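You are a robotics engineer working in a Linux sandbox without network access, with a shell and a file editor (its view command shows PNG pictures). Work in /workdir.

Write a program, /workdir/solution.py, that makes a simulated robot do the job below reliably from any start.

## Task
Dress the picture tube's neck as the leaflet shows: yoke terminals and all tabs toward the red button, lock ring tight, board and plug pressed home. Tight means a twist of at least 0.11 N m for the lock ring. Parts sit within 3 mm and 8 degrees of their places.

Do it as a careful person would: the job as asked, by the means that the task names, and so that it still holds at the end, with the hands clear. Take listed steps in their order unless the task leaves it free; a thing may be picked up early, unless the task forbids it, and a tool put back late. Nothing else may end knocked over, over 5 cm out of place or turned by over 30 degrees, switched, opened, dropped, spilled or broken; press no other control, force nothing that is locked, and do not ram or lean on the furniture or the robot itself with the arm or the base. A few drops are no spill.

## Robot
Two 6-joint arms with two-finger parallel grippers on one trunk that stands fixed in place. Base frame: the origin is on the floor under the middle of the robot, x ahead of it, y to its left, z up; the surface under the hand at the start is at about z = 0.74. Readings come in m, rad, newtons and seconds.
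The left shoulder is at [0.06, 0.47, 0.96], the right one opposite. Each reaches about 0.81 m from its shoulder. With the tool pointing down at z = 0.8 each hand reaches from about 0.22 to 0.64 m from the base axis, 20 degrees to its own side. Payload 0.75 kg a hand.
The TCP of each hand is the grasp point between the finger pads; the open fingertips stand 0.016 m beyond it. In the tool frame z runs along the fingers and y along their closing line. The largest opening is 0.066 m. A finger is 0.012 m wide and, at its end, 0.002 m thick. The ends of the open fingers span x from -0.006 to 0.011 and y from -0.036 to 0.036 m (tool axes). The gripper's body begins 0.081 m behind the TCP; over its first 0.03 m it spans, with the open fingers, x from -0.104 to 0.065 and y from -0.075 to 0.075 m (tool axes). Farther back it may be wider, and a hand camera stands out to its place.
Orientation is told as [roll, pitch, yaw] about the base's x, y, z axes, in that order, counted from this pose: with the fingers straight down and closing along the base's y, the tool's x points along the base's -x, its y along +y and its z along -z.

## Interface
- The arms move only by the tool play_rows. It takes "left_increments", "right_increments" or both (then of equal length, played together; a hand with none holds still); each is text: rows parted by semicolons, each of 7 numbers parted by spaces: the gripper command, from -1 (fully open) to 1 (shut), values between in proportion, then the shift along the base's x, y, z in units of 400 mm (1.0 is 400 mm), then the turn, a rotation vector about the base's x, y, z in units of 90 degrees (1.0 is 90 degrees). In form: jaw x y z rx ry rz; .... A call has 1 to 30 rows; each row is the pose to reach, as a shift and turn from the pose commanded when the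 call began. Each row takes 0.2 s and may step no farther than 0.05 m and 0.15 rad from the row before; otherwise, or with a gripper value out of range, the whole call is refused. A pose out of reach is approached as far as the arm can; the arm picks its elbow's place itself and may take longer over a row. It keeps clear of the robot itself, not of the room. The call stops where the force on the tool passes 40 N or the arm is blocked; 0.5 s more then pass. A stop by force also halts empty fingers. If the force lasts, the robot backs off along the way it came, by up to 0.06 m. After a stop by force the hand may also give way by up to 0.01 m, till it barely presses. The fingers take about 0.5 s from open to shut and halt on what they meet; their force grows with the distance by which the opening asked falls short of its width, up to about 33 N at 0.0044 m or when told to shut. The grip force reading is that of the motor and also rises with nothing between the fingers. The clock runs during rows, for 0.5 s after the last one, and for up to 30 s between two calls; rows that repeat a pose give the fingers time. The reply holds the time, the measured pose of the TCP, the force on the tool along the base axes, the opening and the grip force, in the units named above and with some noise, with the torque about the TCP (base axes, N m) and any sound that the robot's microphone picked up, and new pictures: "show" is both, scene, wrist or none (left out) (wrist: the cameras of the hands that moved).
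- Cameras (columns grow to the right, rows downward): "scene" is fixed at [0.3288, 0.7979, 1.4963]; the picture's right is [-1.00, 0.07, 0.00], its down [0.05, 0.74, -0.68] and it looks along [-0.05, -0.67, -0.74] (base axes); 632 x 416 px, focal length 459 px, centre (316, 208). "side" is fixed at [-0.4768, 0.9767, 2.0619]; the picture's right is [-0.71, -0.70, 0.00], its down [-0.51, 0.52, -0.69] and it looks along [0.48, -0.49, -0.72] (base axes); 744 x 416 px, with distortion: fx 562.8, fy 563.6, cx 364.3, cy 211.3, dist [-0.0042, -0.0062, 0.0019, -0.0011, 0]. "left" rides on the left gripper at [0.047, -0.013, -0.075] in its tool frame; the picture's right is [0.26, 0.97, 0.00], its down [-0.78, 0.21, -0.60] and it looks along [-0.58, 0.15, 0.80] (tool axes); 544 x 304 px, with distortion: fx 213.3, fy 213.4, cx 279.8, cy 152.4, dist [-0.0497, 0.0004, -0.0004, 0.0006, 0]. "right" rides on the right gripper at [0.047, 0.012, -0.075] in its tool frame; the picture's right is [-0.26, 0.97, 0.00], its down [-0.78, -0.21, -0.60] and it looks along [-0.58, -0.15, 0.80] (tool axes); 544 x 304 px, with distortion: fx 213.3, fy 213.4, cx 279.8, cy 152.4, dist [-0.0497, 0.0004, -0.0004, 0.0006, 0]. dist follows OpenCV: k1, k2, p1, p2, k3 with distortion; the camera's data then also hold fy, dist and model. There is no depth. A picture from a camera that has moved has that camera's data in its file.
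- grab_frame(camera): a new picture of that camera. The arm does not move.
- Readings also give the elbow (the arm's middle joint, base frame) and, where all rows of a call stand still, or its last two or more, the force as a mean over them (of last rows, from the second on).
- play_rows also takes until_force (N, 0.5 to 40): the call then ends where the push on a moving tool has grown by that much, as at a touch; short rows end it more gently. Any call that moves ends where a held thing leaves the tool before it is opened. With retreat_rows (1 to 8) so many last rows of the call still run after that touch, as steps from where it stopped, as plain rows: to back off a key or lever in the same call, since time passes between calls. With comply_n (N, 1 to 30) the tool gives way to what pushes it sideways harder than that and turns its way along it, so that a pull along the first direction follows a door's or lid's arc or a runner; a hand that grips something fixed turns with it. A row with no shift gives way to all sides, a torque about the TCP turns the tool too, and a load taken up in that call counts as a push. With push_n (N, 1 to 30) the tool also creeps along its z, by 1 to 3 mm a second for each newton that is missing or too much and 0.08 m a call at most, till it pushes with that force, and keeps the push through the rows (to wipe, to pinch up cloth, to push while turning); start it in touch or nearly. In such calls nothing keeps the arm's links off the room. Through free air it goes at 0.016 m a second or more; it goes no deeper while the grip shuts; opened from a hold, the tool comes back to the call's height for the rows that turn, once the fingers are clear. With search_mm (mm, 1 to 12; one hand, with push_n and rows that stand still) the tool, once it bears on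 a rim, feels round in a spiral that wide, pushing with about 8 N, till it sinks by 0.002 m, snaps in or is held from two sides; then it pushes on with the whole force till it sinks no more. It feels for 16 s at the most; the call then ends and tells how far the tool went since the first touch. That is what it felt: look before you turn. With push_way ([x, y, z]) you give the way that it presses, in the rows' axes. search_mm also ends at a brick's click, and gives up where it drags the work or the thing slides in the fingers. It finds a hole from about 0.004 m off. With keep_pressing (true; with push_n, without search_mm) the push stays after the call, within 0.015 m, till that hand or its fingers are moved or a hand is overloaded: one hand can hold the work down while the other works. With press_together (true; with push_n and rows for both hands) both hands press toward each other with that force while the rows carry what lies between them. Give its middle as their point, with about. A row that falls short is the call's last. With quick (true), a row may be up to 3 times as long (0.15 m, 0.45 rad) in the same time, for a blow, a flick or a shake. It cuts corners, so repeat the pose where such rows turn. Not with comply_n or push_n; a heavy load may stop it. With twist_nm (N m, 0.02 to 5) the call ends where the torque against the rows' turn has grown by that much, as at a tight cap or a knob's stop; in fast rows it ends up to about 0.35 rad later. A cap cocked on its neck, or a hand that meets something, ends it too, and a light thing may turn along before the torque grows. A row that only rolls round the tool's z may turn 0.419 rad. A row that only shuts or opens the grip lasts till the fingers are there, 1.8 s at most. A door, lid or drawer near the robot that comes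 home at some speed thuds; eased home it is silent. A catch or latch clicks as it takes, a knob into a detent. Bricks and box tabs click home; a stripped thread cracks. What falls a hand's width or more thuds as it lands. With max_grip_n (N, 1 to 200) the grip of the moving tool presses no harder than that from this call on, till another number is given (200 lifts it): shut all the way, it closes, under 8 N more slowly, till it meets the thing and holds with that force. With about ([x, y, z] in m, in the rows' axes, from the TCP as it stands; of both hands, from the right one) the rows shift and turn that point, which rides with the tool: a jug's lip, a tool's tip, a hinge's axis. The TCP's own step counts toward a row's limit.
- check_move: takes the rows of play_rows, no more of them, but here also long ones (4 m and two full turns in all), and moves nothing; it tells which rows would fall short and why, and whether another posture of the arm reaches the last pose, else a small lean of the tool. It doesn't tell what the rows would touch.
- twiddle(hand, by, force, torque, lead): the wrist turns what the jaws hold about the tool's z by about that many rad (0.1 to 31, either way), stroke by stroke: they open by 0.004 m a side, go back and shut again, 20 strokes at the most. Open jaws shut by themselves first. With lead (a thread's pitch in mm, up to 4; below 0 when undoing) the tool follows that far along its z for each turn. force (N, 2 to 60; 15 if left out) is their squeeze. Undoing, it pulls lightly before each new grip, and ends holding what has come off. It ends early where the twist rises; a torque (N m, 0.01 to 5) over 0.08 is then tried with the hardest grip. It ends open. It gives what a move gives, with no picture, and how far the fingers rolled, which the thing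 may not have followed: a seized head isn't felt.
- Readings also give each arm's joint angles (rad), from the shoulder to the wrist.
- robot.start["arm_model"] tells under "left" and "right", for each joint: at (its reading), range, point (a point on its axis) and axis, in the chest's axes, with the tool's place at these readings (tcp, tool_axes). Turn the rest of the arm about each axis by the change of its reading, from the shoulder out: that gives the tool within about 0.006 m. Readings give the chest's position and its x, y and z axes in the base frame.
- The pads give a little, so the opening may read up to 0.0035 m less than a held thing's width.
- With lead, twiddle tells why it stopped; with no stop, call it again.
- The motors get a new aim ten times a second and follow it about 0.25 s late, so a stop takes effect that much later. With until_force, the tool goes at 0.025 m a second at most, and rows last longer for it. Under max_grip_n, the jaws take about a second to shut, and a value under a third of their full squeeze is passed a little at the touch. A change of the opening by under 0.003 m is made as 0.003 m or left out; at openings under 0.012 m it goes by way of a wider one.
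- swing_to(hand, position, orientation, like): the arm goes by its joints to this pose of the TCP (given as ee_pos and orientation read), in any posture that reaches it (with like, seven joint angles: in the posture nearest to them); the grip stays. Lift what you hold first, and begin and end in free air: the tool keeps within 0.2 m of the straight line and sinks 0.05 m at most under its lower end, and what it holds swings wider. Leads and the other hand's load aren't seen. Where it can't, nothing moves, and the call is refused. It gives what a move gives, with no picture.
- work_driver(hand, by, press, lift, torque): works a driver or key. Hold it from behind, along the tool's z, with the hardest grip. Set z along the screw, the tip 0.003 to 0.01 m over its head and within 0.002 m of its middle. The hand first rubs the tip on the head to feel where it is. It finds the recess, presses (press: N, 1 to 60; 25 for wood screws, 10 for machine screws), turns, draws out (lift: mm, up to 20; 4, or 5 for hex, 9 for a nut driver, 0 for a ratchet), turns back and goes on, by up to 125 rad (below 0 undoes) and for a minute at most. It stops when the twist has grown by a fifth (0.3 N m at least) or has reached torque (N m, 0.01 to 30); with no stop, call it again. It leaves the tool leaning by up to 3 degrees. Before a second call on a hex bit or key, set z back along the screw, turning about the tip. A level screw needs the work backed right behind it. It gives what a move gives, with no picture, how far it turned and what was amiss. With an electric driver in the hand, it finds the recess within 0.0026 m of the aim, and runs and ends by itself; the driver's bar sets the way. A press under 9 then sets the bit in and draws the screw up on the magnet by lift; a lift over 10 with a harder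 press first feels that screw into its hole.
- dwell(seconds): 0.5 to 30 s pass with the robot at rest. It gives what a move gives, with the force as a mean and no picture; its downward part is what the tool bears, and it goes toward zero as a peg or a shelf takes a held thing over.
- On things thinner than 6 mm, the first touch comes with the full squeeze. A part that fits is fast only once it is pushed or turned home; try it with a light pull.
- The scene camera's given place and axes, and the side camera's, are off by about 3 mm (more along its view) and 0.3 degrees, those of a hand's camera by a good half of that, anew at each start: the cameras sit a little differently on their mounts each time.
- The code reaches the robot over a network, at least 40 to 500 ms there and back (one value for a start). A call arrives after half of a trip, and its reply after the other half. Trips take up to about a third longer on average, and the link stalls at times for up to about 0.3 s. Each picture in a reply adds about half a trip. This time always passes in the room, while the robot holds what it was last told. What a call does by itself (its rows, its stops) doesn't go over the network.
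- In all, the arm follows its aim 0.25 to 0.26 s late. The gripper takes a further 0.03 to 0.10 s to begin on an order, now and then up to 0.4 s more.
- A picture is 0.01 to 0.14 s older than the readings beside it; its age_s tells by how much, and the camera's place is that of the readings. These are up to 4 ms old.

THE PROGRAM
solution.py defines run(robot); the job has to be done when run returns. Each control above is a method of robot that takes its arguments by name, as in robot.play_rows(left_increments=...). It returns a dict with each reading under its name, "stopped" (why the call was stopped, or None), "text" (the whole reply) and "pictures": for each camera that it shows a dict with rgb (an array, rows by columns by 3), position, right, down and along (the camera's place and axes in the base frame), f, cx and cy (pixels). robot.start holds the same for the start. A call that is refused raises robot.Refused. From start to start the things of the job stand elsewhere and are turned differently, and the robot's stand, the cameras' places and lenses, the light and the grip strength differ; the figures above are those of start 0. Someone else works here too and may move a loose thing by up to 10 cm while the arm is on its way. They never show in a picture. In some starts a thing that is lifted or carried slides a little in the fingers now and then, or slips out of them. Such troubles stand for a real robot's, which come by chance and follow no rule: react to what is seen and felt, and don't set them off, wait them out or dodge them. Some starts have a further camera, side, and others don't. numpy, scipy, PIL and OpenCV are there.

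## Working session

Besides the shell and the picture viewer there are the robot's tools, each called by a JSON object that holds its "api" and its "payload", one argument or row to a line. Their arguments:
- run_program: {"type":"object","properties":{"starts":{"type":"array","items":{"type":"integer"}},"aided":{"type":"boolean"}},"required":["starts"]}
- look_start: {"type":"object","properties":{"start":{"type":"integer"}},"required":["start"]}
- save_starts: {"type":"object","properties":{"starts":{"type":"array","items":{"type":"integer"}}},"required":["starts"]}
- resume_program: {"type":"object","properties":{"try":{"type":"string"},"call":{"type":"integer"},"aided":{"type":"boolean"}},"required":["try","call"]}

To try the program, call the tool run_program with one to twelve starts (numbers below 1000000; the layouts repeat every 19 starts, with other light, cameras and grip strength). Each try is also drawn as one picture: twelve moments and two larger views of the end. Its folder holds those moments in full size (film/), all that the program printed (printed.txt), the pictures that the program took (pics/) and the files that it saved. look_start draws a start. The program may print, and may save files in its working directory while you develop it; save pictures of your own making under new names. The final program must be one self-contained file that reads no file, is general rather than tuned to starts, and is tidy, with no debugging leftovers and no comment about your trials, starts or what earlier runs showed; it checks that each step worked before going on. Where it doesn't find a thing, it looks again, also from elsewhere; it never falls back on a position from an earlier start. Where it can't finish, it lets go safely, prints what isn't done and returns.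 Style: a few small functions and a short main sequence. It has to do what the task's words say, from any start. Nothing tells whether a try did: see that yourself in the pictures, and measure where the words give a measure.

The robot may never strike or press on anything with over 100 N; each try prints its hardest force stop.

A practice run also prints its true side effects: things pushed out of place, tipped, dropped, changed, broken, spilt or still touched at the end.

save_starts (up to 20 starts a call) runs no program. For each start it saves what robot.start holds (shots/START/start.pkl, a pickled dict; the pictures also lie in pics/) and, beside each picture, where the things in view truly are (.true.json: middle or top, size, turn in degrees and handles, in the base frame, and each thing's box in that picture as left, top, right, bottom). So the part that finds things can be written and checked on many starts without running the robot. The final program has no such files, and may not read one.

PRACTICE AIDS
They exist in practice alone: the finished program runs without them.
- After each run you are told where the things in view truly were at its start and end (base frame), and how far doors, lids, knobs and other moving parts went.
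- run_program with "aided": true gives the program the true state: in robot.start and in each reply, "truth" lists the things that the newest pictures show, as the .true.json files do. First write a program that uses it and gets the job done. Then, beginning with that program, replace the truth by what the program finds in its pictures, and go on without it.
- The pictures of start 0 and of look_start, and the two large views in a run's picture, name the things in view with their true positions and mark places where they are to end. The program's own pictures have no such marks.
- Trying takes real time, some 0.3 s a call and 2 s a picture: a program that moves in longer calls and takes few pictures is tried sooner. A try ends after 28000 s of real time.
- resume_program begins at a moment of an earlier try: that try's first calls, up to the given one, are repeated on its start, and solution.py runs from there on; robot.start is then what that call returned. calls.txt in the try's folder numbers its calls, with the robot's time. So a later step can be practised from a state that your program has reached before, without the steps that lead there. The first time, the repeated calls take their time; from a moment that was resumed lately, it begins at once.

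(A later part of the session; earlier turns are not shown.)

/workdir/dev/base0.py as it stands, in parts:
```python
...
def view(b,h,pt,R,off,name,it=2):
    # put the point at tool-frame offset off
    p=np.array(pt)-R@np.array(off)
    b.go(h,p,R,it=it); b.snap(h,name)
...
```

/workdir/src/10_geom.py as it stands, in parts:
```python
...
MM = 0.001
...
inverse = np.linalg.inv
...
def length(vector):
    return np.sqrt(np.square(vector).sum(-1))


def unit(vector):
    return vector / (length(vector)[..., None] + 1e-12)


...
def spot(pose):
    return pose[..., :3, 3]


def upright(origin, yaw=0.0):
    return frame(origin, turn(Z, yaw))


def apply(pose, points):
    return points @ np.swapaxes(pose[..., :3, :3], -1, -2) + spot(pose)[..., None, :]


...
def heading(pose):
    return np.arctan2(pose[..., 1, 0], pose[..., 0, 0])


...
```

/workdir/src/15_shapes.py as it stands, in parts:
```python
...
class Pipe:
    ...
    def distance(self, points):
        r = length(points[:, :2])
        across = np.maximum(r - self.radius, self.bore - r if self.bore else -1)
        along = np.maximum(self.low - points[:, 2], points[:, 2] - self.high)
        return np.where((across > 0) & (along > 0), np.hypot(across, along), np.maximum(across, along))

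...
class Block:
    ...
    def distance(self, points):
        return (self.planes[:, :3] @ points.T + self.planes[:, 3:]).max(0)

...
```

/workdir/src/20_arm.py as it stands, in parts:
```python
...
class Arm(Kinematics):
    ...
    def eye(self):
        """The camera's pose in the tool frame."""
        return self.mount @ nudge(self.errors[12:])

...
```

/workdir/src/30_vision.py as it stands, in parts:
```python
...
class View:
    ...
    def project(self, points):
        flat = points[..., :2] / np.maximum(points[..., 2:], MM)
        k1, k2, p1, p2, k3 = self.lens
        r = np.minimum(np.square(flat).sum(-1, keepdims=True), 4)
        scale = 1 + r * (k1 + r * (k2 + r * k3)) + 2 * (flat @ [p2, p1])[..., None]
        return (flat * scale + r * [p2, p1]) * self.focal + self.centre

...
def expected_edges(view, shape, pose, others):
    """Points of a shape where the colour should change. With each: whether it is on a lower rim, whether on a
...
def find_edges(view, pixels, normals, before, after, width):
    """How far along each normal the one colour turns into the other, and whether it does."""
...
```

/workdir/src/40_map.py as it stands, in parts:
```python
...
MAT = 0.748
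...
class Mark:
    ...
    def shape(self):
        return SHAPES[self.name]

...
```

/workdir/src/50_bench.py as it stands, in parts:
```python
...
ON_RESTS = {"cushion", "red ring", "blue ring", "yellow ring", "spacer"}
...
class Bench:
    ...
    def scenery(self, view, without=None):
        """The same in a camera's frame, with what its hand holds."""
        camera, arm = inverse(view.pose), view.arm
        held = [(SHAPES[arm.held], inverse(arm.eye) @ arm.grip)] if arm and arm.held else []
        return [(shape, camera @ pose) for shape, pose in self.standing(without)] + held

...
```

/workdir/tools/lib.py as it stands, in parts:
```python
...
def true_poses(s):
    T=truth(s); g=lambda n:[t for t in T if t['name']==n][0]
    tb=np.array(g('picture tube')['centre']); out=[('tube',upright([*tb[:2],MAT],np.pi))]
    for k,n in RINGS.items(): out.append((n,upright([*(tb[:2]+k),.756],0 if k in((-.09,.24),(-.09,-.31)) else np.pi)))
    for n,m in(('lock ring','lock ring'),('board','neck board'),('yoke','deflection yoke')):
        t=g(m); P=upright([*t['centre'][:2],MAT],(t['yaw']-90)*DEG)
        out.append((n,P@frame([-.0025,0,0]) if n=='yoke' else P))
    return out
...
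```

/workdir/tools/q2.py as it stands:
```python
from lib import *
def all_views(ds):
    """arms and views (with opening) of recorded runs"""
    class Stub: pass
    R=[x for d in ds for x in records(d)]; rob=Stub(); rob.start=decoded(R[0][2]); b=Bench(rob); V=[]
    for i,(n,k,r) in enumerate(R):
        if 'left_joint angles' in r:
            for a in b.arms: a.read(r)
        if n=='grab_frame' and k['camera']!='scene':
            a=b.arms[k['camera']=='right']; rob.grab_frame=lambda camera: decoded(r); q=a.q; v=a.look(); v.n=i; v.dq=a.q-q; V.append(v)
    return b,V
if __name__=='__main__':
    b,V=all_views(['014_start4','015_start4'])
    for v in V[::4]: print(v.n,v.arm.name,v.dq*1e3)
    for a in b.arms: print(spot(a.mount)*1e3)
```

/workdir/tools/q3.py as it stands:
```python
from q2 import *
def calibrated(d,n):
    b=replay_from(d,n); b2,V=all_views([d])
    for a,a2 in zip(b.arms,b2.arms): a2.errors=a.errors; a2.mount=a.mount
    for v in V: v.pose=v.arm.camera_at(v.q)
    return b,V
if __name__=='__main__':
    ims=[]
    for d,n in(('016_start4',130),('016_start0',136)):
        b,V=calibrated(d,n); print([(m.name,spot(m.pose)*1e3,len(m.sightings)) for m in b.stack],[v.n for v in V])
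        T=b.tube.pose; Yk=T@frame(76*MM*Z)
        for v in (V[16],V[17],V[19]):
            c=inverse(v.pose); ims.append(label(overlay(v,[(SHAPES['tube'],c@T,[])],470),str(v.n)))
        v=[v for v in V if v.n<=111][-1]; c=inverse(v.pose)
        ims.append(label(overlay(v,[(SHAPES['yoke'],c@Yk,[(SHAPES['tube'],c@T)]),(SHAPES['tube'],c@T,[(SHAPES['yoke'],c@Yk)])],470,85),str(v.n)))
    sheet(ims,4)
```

{"api": "run_program", "payload": {
  "starts": [0,3,4]
}}

```text
start 0: the program ran to its end; ended at 289 s after 165 calls; force stops 0; side effects: none; picture: runs/019_start0/film.png
truly, at the start (base frame, m): rubber cushion middle [0.335, 0.31, 0.759], turned -90.0 degrees; deflection yoke middle [0.467, 0.372, 0.791], turned -158.0 degrees; magnet ring middle [0.415, -0.16, 0.758], turned -90.0 degrees; magnet ring middle [0.34, 0.39, 0.758], turned 90.0 degrees; spacer ring middle [0.42, 0.465, 0.757], turned -90.0 degrees; magnet ring middle [0.33, -0.085, 0.758], turned -90.0 degrees; magnet ring middle [0.33, 0.465, 0.758], turned -90.0 degrees; spacer ring middle [0.335, -0.01, 0.757], turned -90.0 degrees; magnet ring middle [0.34, -0.16, 0.758], turned 90.0 degrees; magnet ring middle [0.415, -0.085, 0.758], turned -90.0 degrees; lock ring middle [0.436, 0.011, 0.754], turned -136.0 degrees; neck board middle [0.505, -0.03, 0.76], turned -90.0 degrees; spark gap plug middle [0.378, -0.146, 0.754], turned 138.0 degrees; picture tube middle [0.425, 0.15, 0.841], turned -90.0 degrees; tube job board middle [0.49, 0.15, 0.752], turned -90.0 degrees; tube leaflet middle [0.651, 0.15, 0.881], turned -90.0 degrees
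truly, at the end (base frame, m): rubber cushion middle [0.335, 0.31, 0.759], turned -90.0 degrees; deflection yoke middle [0.467, 0.372, 0.791], turned -158.0 degrees; magnet ring middle [0.415, -0.16, 0.758], turned -90.0 degrees; magnet ring middle [0.34, 0.39, 0.758], turned 90.0 degrees; spacer ring middle [0.42, 0.465, 0.757], turned -90.0 degrees; magnet ring middle [0.33, -0.085, 0.758], turned -90.0 degrees; magnet ring middle [0.33, 0.465, 0.758], turned -90.0 degrees; spacer ring middle [0.335, -0.01, 0.757], turned -90.0 degrees; magnet ring middle [0.34, -0.16, 0.758], turned 90.0 degrees; magnet ring middle [0.415, -0.085, 0.758], turned -90.0 degrees; lock ring middle [0.436, 0.011, 0.754], turned -136.0 degrees; neck board middle [0.505, -0.03, 0.76], turned -90.0 degrees; spark gap plug middle [0.378, -0.146, 0.754], turned 138.0 degrees; tube job board middle [0.49, 0.15, 0.752], turned -90.0 degrees; picture tube middle [0.425, 0.15, 0.841], turned -90.0 degrees; tube leaflet middle [0.651, 0.15, 0.881], turned -90.0 degrees
   lost plug 0.66 (np.float64(0.016963827592083897), np.float64(3.1415926535887926))
   found plug 0.64 [ 378.83 -150.03  754.  ] 39.942851870128095
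   lost plug 0.36 (np.float64(0.011461170414882878), np.float64(1.7453292519931125))
== checkpoint 165 end cpu 60
red ring [340.03 388.28 755.86] 0 0 10 True
blue ring [340.26 463.32 755.88] 179 0 8 True
spacer [425.31 463.14 756.14] 5 0 7 True
yoke [473.31 367.61 748.44] 112 0 6 True
cushion [340.03 308.23 755.7 ] -72 0 12 True
lock ring [439.61   9.11 747.72] -35 0 17 True
blue ring [338.31 -86.14 755.89] 180 0 11 True
spacer [338.56 -11.32 755.95] -3 0 15 True
yellow ring [ 338.09 -161.17  755.96] 0 0 12 True
red ring [ 422.99 -161.49  756.1 ] 179 0 12 True
yellow ring [423.38 -86.57 755.96] 179 0 14 True
board [508.33 -32.05 747.95] 0 0 10 True
tube [428.88 148.14 748.45] 180 0 26 True

start 3: the program ran to its end; ended at 225 s after 154 calls; force stops 0; side effects: none; picture: runs/019_start3/film.png
truly, at the start (base frame, m): rubber cushion middle [0.285, 0.16, 0.759], turned -90.0 degrees; deflection yoke middle [0.41, 0.233, 0.791], turned -5.0 degrees; magnet ring middle [0.365, -0.31, 0.758], turned -90.0 degrees; magnet ring middle [0.29, 0.24, 0.758], turned 90.0 degrees; spacer ring middle [0.37, 0.315, 0.757], turned -90.0 degrees; magnet ring middle [0.28, -0.235, 0.758], turned -90.0 degrees; magnet ring middle [0.28, 0.315, 0.758], turned -90.0 degrees; spacer ring middle [0.285, -0.16, 0.757], turned -90.0 degrees; magnet ring middle [0.29, -0.31, 0.758], turned 90.0 degrees; magnet ring middle [0.365, -0.235, 0.758], turned -90.0 degrees; lock ring middle [0.253, -0.091, 0.754], turned -146.0 degrees; neck board middle [0.428, -0.135, 0.76], turned -94.0 degrees; spark gap plug middle [0.356, -0.357, 0.754], turned 158.0 degrees; picture tube middle [0.375, 0.0, 0.841], turned -90.0 degrees; tube job board middle [0.44, 0.0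, 0.752], turned -90.0 degrees; tube leaflet middle [0.601, 0.0, 0.881], turned -90.0 degrees
truly, at the end (base frame, m): rubber cushion middle [0.285, 0.16, 0.759], turned -90.0 degrees; deflection yoke middle [0.41, 0.233, 0.791], turned -5.0 degrees; magnet ring middle [0.365, -0.31, 0.758], turned -90.0 degrees; magnet ring middle [0.29, 0.24, 0.758], turned 90.0 degrees; spacer ring middle [0.37, 0.315, 0.757], turned -90.0 degrees; magnet ring middle [0.28, -0.235, 0.758], turned -90.0 degrees; magnet ring middle [0.28, 0.315, 0.758], turned -90.0 degrees; spacer ring middle [0.285, -0.16, 0.757], turned -90.0 degrees; magnet ring middle [0.29, -0.31, 0.758], turned 90.0 degrees; magnet ring middle [0.365, -0.235, 0.758], turned -90.0 degrees; lock ring middle [0.253, -0.091, 0.754], turned -146.0 degrees; neck board middle [0.428, -0.135, 0.76], turned -94.0 degrees; spark gap plug middle [0.356, -0.357, 0.754], turned 158.0 degrees; pocket torch middle [0.285, -0.685, 0.787], turned -86.0 degrees; valve carton middle [0.215, -0.685, 0.778], turned -86.0 degrees; picture tube middle [0.375, 0.0, 0.841], turned -90.0 degrees
   lost yoke 0.6 (np.float64(0.004113497106618788), np.float64(1.3962634015939788))
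   lost yoke 0.8 (np.float64(0.0015926636787581723), np.float64(1.3962634015947655))
   lost yoke 0.83 (np.float64(0.0003376201061758624), np.float64(3.1415926535887935))
   found yoke 0.81 [410.58 225.72 748.  ] 80.00000000006348
   lost yoke 0.65 (np.float64(0.007303363011174793), np.float64(3.141592653588793))
   found yoke 0.72 [413.38 232.15 748.  ] -99.99999999991566
   lost plug 0.64 (np.float64(0.011216190757533565), np.float64(1.396263401593979))
   found plug 0.68 [ 353.02 -363.95  754.  ] 60.00644073678134
== checkpoint 154 end cpu 37
red ring [287.91 237.78 755.93] 0 0 9 True
blue ring [288.47 312.79 756.01] 179 0 7 True
spacer [373.23 312.2  755.92] 15 0 9 True
cushion [287.28 157.74 755.82] 2 0 13 True
lock ring [253.29 -92.68 747.93] -33 0 16 True
spacer [ 284.65 -161.83  756.27] -5 0 15 True
blue ring [ 283.9  -236.69  756.03] 178 0 9 True
red ring [ 368.13 -312.59  755.79] 180 0 10 True
yellow ring [ 283.13 -311.78  756.02] 0 0 9 True
board [ 427.7  -138.1   747.62] -4 0 19 True
yellow ring [ 369.   -237.27  755.89] 179 0 13 True
yoke [412.86 230.26 755.81] -96 0 3 True
plug [ 352.69 -363.14  753.79] 150 90 5 True
tube [375.89  -2.8  748.68] 180 0 29 True

start 4: the program ran to its end; ended at 201 s after 141 calls; force stops 0; side effects: none; picture: runs/019_start4/film.png
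truly, at the start (base frame, m): rubber cushion middle [0.285, 0.36, 0.759], turned -90.0 degrees; deflection yoke middle [0.426, 0.416, 0.791], turned 31.0 degrees; magnet ring middle [0.365, -0.11, 0.758], turned -90.0 degrees; magnet ring middle [0.29, 0.44, 0.758], turned 90.0 degrees; spacer ring middle [0.37, 0.515, 0.757], turned -90.0 degrees; magnet ring middle [0.28, -0.035, 0.758], turned -90.0 degrees; magnet ring middle [0.28, 0.515, 0.758], turned -90.0 degrees; spacer ring middle [0.285, 0.04, 0.757], turned -90.0 degrees; magnet ring middle [0.29, -0.11, 0.758], turned 90.0 degrees; magnet ring middle [0.365, -0.035, 0.758], turned -90.0 degrees; lock ring middle [0.37, 0.04, 0.754], turned -90.0 degrees; neck board middle [0.437, 0.005, 0.76], turned 132.0 degrees; spark gap plug middle [0.38, -0.143, 0.754], turned -82.0 degrees; picture tube middle [0.375, 0.2, 0.841], turned -90.0 degrees; tube job board middle [0.44, 0.2, 0.752], turned -90.0 degrees; tube leaflet middle [0.601, 0.2, 0.881], turned -90.0 degrees
truly, at the end (base frame, m): rubber cushion middle [0.285, 0.36, 0.759], turned -90.0 degrees; deflection yoke middle [0.426, 0.416, 0.791], turned 31.0 degrees; magnet ring middle [0.365, -0.11, 0.758], turned -90.0 degrees; magnet ring middle [0.29, 0.44, 0.758], turned 90.0 degrees; spacer ring middle [0.37, 0.515, 0.757], turned -90.0 degrees; magnet ring middle [0.28, -0.035, 0.758], turned -90.0 degrees; magnet ring middle [0.28, 0.515, 0.758], turned -90.0 degrees; spacer ring middle [0.285, 0.04, 0.757], turned -90.0 degrees; magnet ring middle [0.29, -0.11, 0.758], turned 90.0 degrees; magnet ring middle [0.365, -0.035, 0.758], turned -90.0 degrees; lock ring middle [0.37, 0.04, 0.754], turned -90.0 degrees; neck board middle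 [0.437, 0.005, 0.76], turned 132.0 degrees; spark gap plug middle [0.38, -0.143, 0.754], turned -82.0 degrees; picture tube middle [0.375, 0.2, 0.841], turned -90.0 degrees; tube job board middle [0.44, 0.2, 0.752], turned -90.0 degrees; tube leaflet middle [0.601, 0.2, 0.881], turned -90.0 degrees
   lost plug 0.51 (np.float64(0.01025188614996434), np.float64(1.3962634015939788))
   found spacer 0.53 [371.04  46.79 756.  ] 1.3290884698534698e-14
   lost yoke 0.76 (np.float64(0.00021256913025763358), np.float64(3.141592653588793))
   found yoke 0.79 [424.64 415.38 748.  ] 119.99999999999805
   lost yoke 0.61 (np.float64(0.007137281798495671), np.float64(3.141592653588793))
   found yoke 0.71 [425.11 417.99 748.  ] -59.99999999994466
   lost spacer 0.39 (np.float64(0.007785983549924073), np.float64(7.952257733403825e-17))
   lost lock ring -1.0 (np.float64(3.925231146709438e-17), np.float64(6.555010716739955e-17))
   found spacer 0.86 [284.71  40.49 756.  ] -3.988056705521766e-15
   found lock ring 0.65 [369.55  40.43 748.  ] -3.988056705521766e-15
   lost plug 0.67 (np.float64(0.008276304706524852), np.float64(1.396263401595175))
   found plug 0.7 [ 383.29 -143.25  754.  ] -179.98079412550842
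== checkpoint 141 end cpu 36
red ring [285.43 439.72 755.97] 0 0 8 True
blue ring [285.57 514.8  755.9 ] 179 0 5 True
spacer [370.43 514.76 756.03] 11 0 7 True
cushion [285.56 359.73 755.54] -1 0 15 True
yellow ring [369.64 -34.75 756.  ] 178 0 13 True
board [436.24   4.83 747.75] 42 0 18 True
yellow ring [ 284.47 -109.53  756.03] 0 0 10 True
blue ring [284.54 -34.59 756.01] 180 0 12 True
red ring [ 369.41 -109.77  756.14] 180 0 12 True
yoke [425.34 418.18 748.4 ] -58 0 4 True
spacer [284.59  40.28 756.11] 4 0 4 True
lock ring [369.46  40.06 747.94] 12 0 5 True
plug [ 383.06 -141.8   753.96] -5 90 6 True
tube [374.75 200.04 748.4 ] 180 0 25 True
```

```bash
cd /workdir/tools; cat > dims.py <<'E'
from q3 import *
def features(view,shape,pose,others):
    """edge residuals (px) and their slopes along every solid's sizes (per mm) and the pose"""
    pts,lower,circ,px,n,a,b=expected_edges(view,shape,pose,others)
    if len(pts)<12: return None
    sh,ok=find_edges(view,px,n,a,b,4); pts,px,n,a,b,sh=(v[ok] for v in(pts,px,n,a,b,sh))
    if len(pts)<12: return None
    def slope(d): return ((view.project(apply(pose,pts+d*1e-4))-px)*n).sum(1)*10
    S=[s for s in shape.solids if s.rounding is not None]
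    own=np.argmin([abs(s.distance(pts)) for s in S],0); cols={}; r=length(pts[:,:2]); rad=unit(pts*[1,1,0])
    for i,s in enumerate(S):
        m=own==i; t=(s.rounding*.45+.2)*MM; k=f'{i}{s.colour[:3]}.'
        zl=abs(pts[:,2]-s.low)<np.minimum(t,abs(pts[:,2]-s.high)); zh=(abs(pts[:,2]-s.high)<t)&~zl
        cols[k+'low']=slope(Z)*(m&zl); cols[k+'high']=slope(Z)*(m&zh)
        if isinstance(s,Pipe):
            o=abs(r-s.radius)<abs(r-s.bore); cols[k+'R']=slope(rad)*(m&o); cols[k+'bore']=slope(rad)*(m&~o)
        else:
            lo,hi=s.corners.reshape(-1,3).min(0),s.corners.reshape(-1,3).max(0)
            for ax,nm in((0,'x'),(1,'y')):
                e=np.eye(3)[ax]; L=m&(abs(pts[:,ax]-lo[ax])<t); H=m&(abs(pts[:,ax]-hi[ax])<t)
                if abs(lo[ax]+hi[ax])<1e-6: cols[k+nm]=slope(e)*(1.*H-L)
                else: cols[k+nm+'0']=slope(e)*L; cols[k+nm+'1']=slope(e)*H
    out=1.*np.isin(a,shape.colours)-np.isin(b,shape.colours)
    return sh,cols,np.column_stack([slope(X),slope(Y),slope(Z),slope(np.cross(Z,pts)*17.45),out])
def solve(name,data):
    keys=sorted({k for _,_,(sh,c,_) in data for k in c}); insts=sorted({i for i,_,_ in data}); nv=len(data); N=len(keys)+4*len(insts)+3*nv
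    A=[];y=[]
    for vi,(inst,v,(sh,c,P)) in enumerate(data):
        J=np.zeros((len(sh),N))
        for k in c: J[:,keys.index(k)]=c[k]
        o=len(keys)+4*insts.index(inst); J[:,o:o+4]=P[:,[0,1,3,4]]; o=len(keys)+4*len(insts)+3*vi; J[:,o:o+3]=P[:,:3]; A.append(J); y.append(sh)
    A=np.vstack(A);y=np.concatenate(y); pr=np.r_[[1/2]*len(keys),[1/2,1/2,1/3,1/.1]*len(insts),[1/.25]*3*nv]*3; w=np.ones(len(y))
    for _ in range(8):
        H=(A*w[:,None]).T@A+np.diag(pr**2)*.25; x=np.linalg.solve(H,A.T@(w*y)); e=y-A@x; w=1/(1+(e/.5)**2)
    sd=np.sqrt(np.diag(np.linalg.inv(H)))*1.5
    print(name,nv,'views, med res',np.median(abs(e)).round(2),'| '+' '.join(f'{k} {x[i]:+.2f}~{sd[i]:.1f}' for i,k in enumerate(keys) if sd[i]<1.2),'| swell',x[len(keys)+3:len(keys)+4*len(insts):4])
def dataset():
    out=[]
    for d,n,s in(('019_start0',165,0),('019_start3',154,3),('019_start4',141,4)):
        b,V=calibrated(d,n); TP=true_poses(s); y=[P for n_,P in TP if n_=='yoke'][0]
        near=[m for m in b.loose if m.name=='cushion'][0]; c=[P for n_,P in TP if n_=='cushion'][0]
        for m in b.loose+b.stack:
            if m.name=='yoke': m.pose=upright([*(spot(m.pose)[:2] if s!=3 else spot(y)[:2]+spot(near.pose)[:2]-spot(c)[:2]),MAT],heading(y))
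            elif m.name!='plug': m.pose=upright([*spot(m.pose)[:2],.756 if m.name in ON_RESTS else MAT],heading(m.pose))
        out.append((s,b,V))
    return out
if __name__=='__main__':
    D={}
    for s,b,V in dataset():
        for j,m in enumerate(b.loose+b.stack):
            for v in V:
                if length(spot(v.pose)-m.middle)<(.33 if m.name=='tube' else .23):
                    f=features(v,m.shape,inverse(v.pose)@m.pose,b.scenery(v,m))
                    if f: D.setdefault(m.name if m.name[-4:]!='ring' or m.name=='lock ring' else m.name,[]).append(((s,j),v,f))
    for k,v in D.items(): solve(k,v)
E
python3 dims.py
```

```text
red ring 36 views, med res 0.25 | 0red.R +0.26~0.0 0red.bore -0.03~0.0 0red.high +0.18~0.1 0red.low -0.65~0.1 1red.high -0.95~0.2 1red.low +0.58~0.2 1red.x0 +0.87~0.7 1red.x1 +0.29~0.1 1red.y +0.02~0.1 | swell [-0.07 -0.03  0.02 -0.02 -0.06  0.06]
blue ring 32 views, med res 0.3 | 0blu.R +0.29~0.0 0blu.bore -0.01~0.1 0blu.high +0.07~0.1 0blu.low -0.97~0.1 1blu.high -1.00~0.2 1blu.low +0.15~0.2 1blu.x0 +0.89~0.7 1blu.x1 +0.32~0.1 1blu.y -0.20~0.1 | swell [-0.06 -0.08  0.05  0.06 -0.02  0.01]
spacer 38 views, med res 0.26 | 0gre.R +0.35~0.0 0gre.bore -0.12~0.0 0gre.high -0.03~0.1 0gre.low +0.33~0.1 | swell [ 0.06 -0.11  0.   -0.02  0.02  0.01]
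yoke 21 views, med res 0.29 | 0cre.R +0.24~0.1 0cre.bore -1.25~0.5 0cre.high +0.61~0.1 1cre.R -0.01~0.1 1cre.high +3.77~0.2 1cre.low +2.40~0.1 2cre.high +3.17~0.2 2cre.low +3.33~0.4 2cre.x0 +1.19~0.2 2cre.x1 -0.45~0.1 2cre.y +0.27~0.1 | swell [-0.04  0.   -0.02]
cushion 13 views, med res 0.36 | 0bla.R +0.63~0.1 0bla.bore -0.10~0.1 0bla.high -0.28~0.2 0bla.low -1.91~0.2 | swell [-0.01 -0.01 -0.  ]
lock ring 26 views, med res 0.16 | 0whi.R +0.26~0.0 0whi.bore -0.12~0.0 0whi.high -0.28~0.1 0whi.low +0.86~0.1 | swell [-0.02  0.03  0.06]
yellow ring 42 views, med res 0.26 | 0yel.R +0.38~0.0 0yel.bore -0.10~0.1 0yel.high +0.12~0.1 0yel.low -0.73~0.1 1yel.high -0.65~0.2 1yel.low +0.06~0.3 1yel.x0 +0.71~1.0 1yel.x1 +0.24~0.2 1yel.y -0.04~0.1 | swell [ 0.   -0.08  0.   -0.02 -0.02 -0.  ]
board 21 views, med res 0.37 | 0gre.high -0.02~0.1 0gre.low -0.44~0.2 0gre.x +0.36~0.1 0gre.y +0.34~0.1 1dar.high -0.45~0.2 1dar.x +0.05~0.1 1dar.y +0.15~0.1 | swell [-0.   -0.03  0.01]
tube 67 views, med res 0.29 | 0woo.high -0.10~0.3 0woo.low +2.14~0.1 0woo.x -0.10~0.1 0woo.y -0.31~0.1 1gla.R -0.06~0.0 1gla.high +1.93~0.2 1gla.low +2.39~0.1 2gla.R +0.18~0.0 2gla.bore +0.11~0.2 2gla.high -0.18~0.2 3dar.high -0.96~0.3 3dar.low -0.22~0.3 3dar.x +0.09~0.1 3dar.y +0.08~0.1 | swell [-0.    0.09 -0.03]
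plug 12 views, med res 0.24 | 0ora.high -0.17~0.1 0ora.low +0.10~0.1 0ora.x -0.19~0.1 0ora.y -0.24~0.1 | swell [ 0.03 -0.03]
```

```bash
cd /workdir; ls; wc -l src/*.py dev/*.py tools/*
```

```text
__pycache__
dev
old
pics
runs
shots
solution.py
src
start0
tools
v
   115 src/10_geom.py
   166 src/15_shapes.py
   217 src/20_arm.py
   224 src/30_vision.py
    81 src/40_map.py
   142 src/50_bench.py
   157 src/55_ways.py
   136 src/60_hold.py
    73 src/65_seat.py
    37 dev/base0.py
    14 dev/c1.py
    30 dev/d1.py
    19 dev/e1.py
    33 dev/e2.py
    23 dev/e3.py
    39 dev/e4.py
    31 dev/k2.py
    19 dev/kin.py
    46 dev/m1.py
    18 dev/m2.py
    27 dev/m3.py
    11 dev/r1.py
    40 dev/rec.py
    13 dev/s1.py
    62 dev/vis0.py
     3 dev/x1.py
    18 dev/x2.py
     3 tools/build.sh
    38 tools/bundle.py
    19 tools/col.py
     7 tools/crop.py
     9 tools/d1.py
    25 tools/dim.py
    55 tools/dims.py
    29 tools/fr.py
    27 tools/fr2.py
    10 tools/g1.py
    10 tools/g2.py
    16 tools/l7.py
    76 tools/lib.py
    15 tools/m2a.py
    20 tools/mont.py
    14 tools/p1.py
    54 tools/pose.py
     6 tools/q1.py
    15 tools/q2.py
    16 tools/q3.py
    38 tools/t1.py
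    65 tools/t2.py
    14 tools/t3.py
    34 tools/t4.py
    16 tools/t5.py
    14 tools/t6.py
    14 tools/t7.py
    14 tools/tube.py
    19 tools/vt.py
  2486 total
```

```bash
cd /workdir; cat src/10_geom.py src/15_shapes.py
```

```text
import functools
import itertools
from dataclasses import dataclass, field

import cv2
import numpy as np
from scipy import ndimage
from scipy.spatial import ConvexHull
from scipy.spatial.transform import Rotation

MM = 0.001
DEG = np.pi / 180
X, Y, Z = np.eye(3)
SKEW = np.array([np.cross(np.eye(3), axis).ravel() for axis in (X, Y, Z)])
inverse = np.linalg.inv


class Trouble(Exception):
    """A step did not work out."""


# ---------------------------------------------------------------- geometry
# Poses are 4 x 4 matrices. Most helpers also take whole stacks of their arguments.

def length(vector):
    return np.sqrt(np.square(vector).sum(-1))


def unit(vector):
    return vector / (length(vector)[..., None] + 1e-12)


def wrap(angle, period=2 * np.pi):
    return (angle + period / 2) % period - period / 2


def ramp(value, zero, one):
    return np.clip((value - zero) / (one - zero), 0, 1)


def rot(vector):
    """Rotation matrix of a rotation vector."""
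    vector = np.asarray(vector, float)
    angle = length(vector)[..., None, None] + 1e-12
    skew = (vector @ SKEW).reshape(*vector.shape, 3) / angle
    return np.eye(3) + np.sin(angle) * skew + (1 - np.cos(angle)) * skew @ skew


def turn(axis, angle):
    return rot(np.multiply.outer(angle, axis))


def frame(origin=(0, 0, 0), axes=np.eye(3)):
    pose = np.zeros(np.broadcast_shapes(np.shape(origin)[:-1], np.shape(axes)[:-2]) + (4, 4))
    pose[..., :3, :3], pose[..., :3, 3], pose[..., 3, 3] = axes, origin, 1
    return pose


def spot(pose):
    return pose[..., :3, 3]


def upright(origin, yaw=0.0):
    return frame(origin, turn(Z, yaw))


def apply(pose, points):
    return points @ np.swapaxes(pose[..., :3, :3], -1, -2) + spot(pose)[..., None, :]


def shifted(pose, shift):
    return frame(spot(pose) + shift, pose[..., :3, :3])


def nudge(change):
    """The pose given by six numbers: a shift and a rotation vector."""
    return frame(change[..., :3], rot(change[..., 3:6]))


def offset(a, b):
    """The six numbers that lead from pose a to pose b, in a's axes."""
    step = inverse(a) @ b
    turned = Rotation.from_matrix(step[..., :3, :3].reshape(-1, 3, 3)).as_rotvec()
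    return np.concatenate([spot(step), turned.reshape(spot(step).shape)], -1)


def gap(a, b):
    """Distance and angle between two poses."""
    step = offset(a, b)
    return length(step[..., :3]), length(step[..., 3:])


def heading(pose):
    return np.arctan2(pose[..., 1, 0], pose[..., 0, 0])


def angle_between(a, b):
    return np.arccos(np.clip((a * b).sum(-1), -1, 1))


def slant(pose):
    """Angle between a pose's z axis and the vertical."""
    return angle_between(pose[..., :3, 2], Z)


def hand_axes(yaw, lean=0.0):
    """Tool axes with the fingers down, then leant so that they point along the yaw."""
    return turn(Z, yaw) @ turn(Y, np.pi - lean)


def linearise(function, count):
    """Value and derivatives at zero of a function of count numbers."""
    values = function(np.eye(count + 1, count, -1) * 1e-5)
    return values[0], np.moveaxis(values[1:] - values[0], 0, -1) / 1e-5


# ---------------------------------------------------------------- shapes (sizes in millimetres)

class Pipe:
    """An upright cylinder, hollow if it has a bore. Edges are measured only where their rounding is given."""

    def __init__(self, colour, radius, bore, heights, rounding=None):
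        self.colour, self.rounding = colour, rounding
        self.radius, self.bore = radius * MM, bore * MM
        self.low, self.high = np.array(heights) * MM
        self.points = np.concatenate([self.circle(self.radius, z, 6 * MM)
                                      for z in np.linspace(self.low, self.high, 2 + int((self.high - self.low) / 0.015))])

    @staticmethod
    def circle(radius, z, spacing):
        angles = np.linspace(0, 2 * np.pi, int(2 * np.pi * radius / spacing) + 4, endpoint=False)
        return np.column_stack([radius * np.cos(angles), radius * np.sin(angles), np.full(len(angles), z)])

    @staticmethod
    def within(radius, origin, rays):
        a, b = np.square(rays[:, :2]).sum(1) + 1e-12, rays[:, :2] @ origin[:2]
        square = b * b - a * (origin[:2] @ origin[:2] - radius ** 2)
        root = np.where(square > 0, np.sqrt(abs(square)), -np.inf)
        return (-b - root) / a, (-b + root) / a

    def hit(self, origin, rays):
        """How far along each ray the solid begins."""
        ends = np.array([[self.low - origin[2]], [self.high - origin[2]]]) / (rays[:, 2] + 1e-12)
        enter, leave = self.within(self.radius, origin, rays)
        near, far = np.maximum(ends.min(0), enter), np.minimum(ends.max(0), leave)
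        if self.bore:
            enter, leave = self.within(self.bore, origin, rays)
            near = np.where((enter < near) & (near < leave), leave, near)
        return np.where((0 < near) & (near < far), near, np.inf)

    def distance(self, points):
        r = length(points[:, :2])
        across = np.maximum(r - self.radius, self.bore - r if self.bore else -1)
        along = np.maximum(self.low - points[:, 2], points[:, 2] - self.high)
        return np.where((across > 0) & (along > 0), np.hypot(across, along), np.maximum(across, along))

    def edges(self, eye, spacing):
        """Points on the rims and on the outline as seen from eye, each with the edge's direction."""
        for radius, z in itertools.product({self.radius, self.bore} - {0}, (self.low, self.high)):
            points = self.circle(radius, z, spacing)
            yield points, unit(np.cross(Z, points))
        if length(eye[:2]) > self.radius:
            heights = np.arange(self.low + spacing, self.high - spacing, spacing)
            for side in (-1, 1):
                angle = np.arctan2(eye[1], eye[0]) + side * np.arccos(self.radius / length(eye[:2]))
                yield turn(Z, angle)[:, 0] * self.radius + np.outer(heights, Z), np.tile(Z, (len(heights), 1))


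class Block:
    """A box, or a tapered one if its far end has other sides."""

    def __init__(self, colour, xs, ys, heights, rounding=None, far=None, spacing=12):
        self.colour, self.rounding = colour, rounding
        self.low, self.high = np.array(sorted(heights)) * MM
        ends = zip(((xs, ys), far or (xs, ys)), heights)
        self.corners = np.array([[[(x, y, z) for y in end[1]] for x in end[0]] for end, z in ends]) * MM
        self.planes = np.unique(ConvexHull(self.corners.reshape(-1, 3)).equations.round(9), axis=0)
        points = self.corners
        for axis in range(3):
            count = min(2 + int(length(np.diff(self.corners, axis=axis)).max() / MM / spacing), 12)
            points = np.linspace(points.take(0, axis), points.take(1, axis), count, axis=axis)
        points = points.reshape(-1, 3)
        self.points = points[self.distance(points) > -0.1 * MM]

    def hit(self, origin, rays):
        """How far along each ray the solid begins."""
        rate = self.planes[:, :3] @ rays.T + 1e-12
        crossing = -(self.planes @ np.append(origin, 1))[:, None] / rate
        near, far = np.where(rate < 0, crossing, 0).max(0), np.where(rate > 0, crossing, np.inf).min(0)
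        return np.where((0 < near) & (near < far), near, np.inf)

    def distance(self, points):
        return (self.planes[:, :3] @ points.T + self.planes[:, 3:]).max(0)

    def edges(self, eye, spacing):
        """Points on the edges, each with the edge's direction."""
        for axis in range(3):
            for a, b in zip(*(self.corners.take(end, axis).reshape(4, 3) for end in (0, 1))):
                points = np.linspace(a, b, 2 + int(length(b - a) / spacing))[1:-1]
                yield points, np.tile(unit(b - a), (len(points), 1))


class Shape:
    """Solids that belong together. The origin is under the middle; tabs and terminals point along x."""

    def __init__(self, *solids, period=2 * np.pi, level=None):
        self.solids, self.period = solids, period
        self.points = np.concatenate([solid.points for solid in solids])
        self.height = self.points[:, 2].max()
        self.level = self.height if level is None else level * MM
        self.size = length(self.points).max()
        self.radius = length(self.points[:, :2]).max()
        self.colours = sorted({solid.colour for solid in solids} - {"any"})

    def distance(self, pose, points):
        local = apply(inverse(pose), points)
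        return np.min([solid.distance(local) for solid in self.solids], axis=0)


def cast(rays, placed):
    """Depth and colour of what rays from the origin meet first among (shape, pose) pairs."""
    depth, colour = np.full(len(rays), np.inf), np.full(len(rays), "any", "U8")
    for shape, pose in placed:
        origin, local = spot(inverse(pose)), rays @ pose[:3, :3]
        for solid in shape.solids:
            hit = solid.hit(origin, local)
            nearer = hit < depth
            depth[nearer], colour[nearer] = hit[nearer], solid.colour
    return depth, colour


def plus_minus(*halves):
    return [(-half, half) for half in halves]


def magnet(colour):
    return Shape(Pipe(colour, 22.7, 15.3, (0, 4), 2), Block(colour, (21, 32.6), (-5, 5), (0, 4), 1.5))


@functools.cache
def finger_pair(opening, margin):
    inner = opening / 2 - margin
    return Shape(*(Block("any", (-2 - margin, 8 + margin), (side * inner, side * (inner + 2 + 2 * margin)),
                         (16 + margin, -56), far=((-33 - margin, 34 + margin), (side * (inner + 5), side * (inner + 29))),
                         spacing=7) for side in (-1, 1)))


def fingers(opening, margin=0):
    """The fingers in the tool frame."""
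    return finger_pair(round(opening / MM), margin)


ROUND = 0.0
SHAPES = {
    "cushion": Shape(Pipe("black", 27.7, 19.3, (0, 6), 3), period=ROUND),
    "yoke": Shape(Pipe("cream", 15, 11.6, (34, 86), 4.5), Pipe("cream", 23, 11.6, (31, 34), 1),
                  Block("cream", (21, 33.2), (-10.5, 10.5), (7.5, 26.6), 0.5),
                  Pipe("copper", 27.5, 0, (0, 8)), Pipe("copper", 24.5, 0, (8, 19)), Pipe("any", 21.5, 0, (19, 31)),
                  level=45),
    "red ring": magnet("red"), "blue ring": magnet("blue"), "yellow ring": magnet("yellow"),
    "spacer": Shape(Pipe("grey", 20.6, 15.4, (0, 3), 1.6), period=ROUND),
    "lock ring": Shape(Pipe("white", 20.8, 15.3, (10.5, 12), 1), Pipe("any", 20.8, 15.3, (0, 10.5)), period=ROUND),
    "board": Shape(Block("green", *plus_minus(22.6, 22.6), (13.3, 14.9), 0.5),
                   Block("dark", *plus_minus(6, 10), (14.9, 25), 1.5),
                   Block("any", *plus_minus(8, 10), (0, 13.3)), period=np.pi, level=15),
    "plug": Shape(Block("orange", *plus_minus(6, 10), (0, 16), 0.8),
                  *(Block("brass", (-1.2, 1.2), (y - 1.2, y + 1.2), (-8, 0)) for y in (-5, 5)), period=np.pi, level=8),
    "tube": Shape(Block("wood", *plus_minus(76, 92), (0, 8), 4), Block("felt", *plus_minus(71, 87), (0, 9)),
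                  Block("slate", *plus_minus(52, 68), (8, 28), far=plus_minus(65, 82)),
                  Block("slate", *plus_minus(65, 82), (28, 66), far=plus_minus(28, 28)),
                  Block("red", (40, 53), (-7, 7), (50, 59)),
                  Pipe("glass", 30, 0, (66.5, 67.5), 0), Pipe("glass", 15, 0, (67.5, 78)),
                  Pipe("glass", 11.3, 0, (67.5, 174), 5), Block("dark", *plus_minus(4.9, 7.1), (174, 185.5), 2), level=10),
}
REST = Shape(Block("any", *plus_minus(29, 6.5), (-8, 0)))
PLATFORM = Shape(Block("any", (-300, 195), (-800, 800), (700, 835), spacing=999))
LEAFLET = Shape(Block("any", (128, 335), (-215, 215), (0, 270), far=((320, 335), (-215, 215)), spacing=999))
JOB_BOARD = Shape(Block("any", (-200, 330), (-360, 360), (-20, 0), spacing=999))
HAND = Shape(Block("any", (-26, 26), (-79, 79), (-96, -74)), Block("any", (37, 58), (-22, 22), (-88, -66)),
             Block("any", (-42, 24), (-36, 36), (-135, -82)), Block("any", (-116, -42), (-36, 36), (-138, -94)),
             Pipe("any", 44, 0, (-230, -135)))
```

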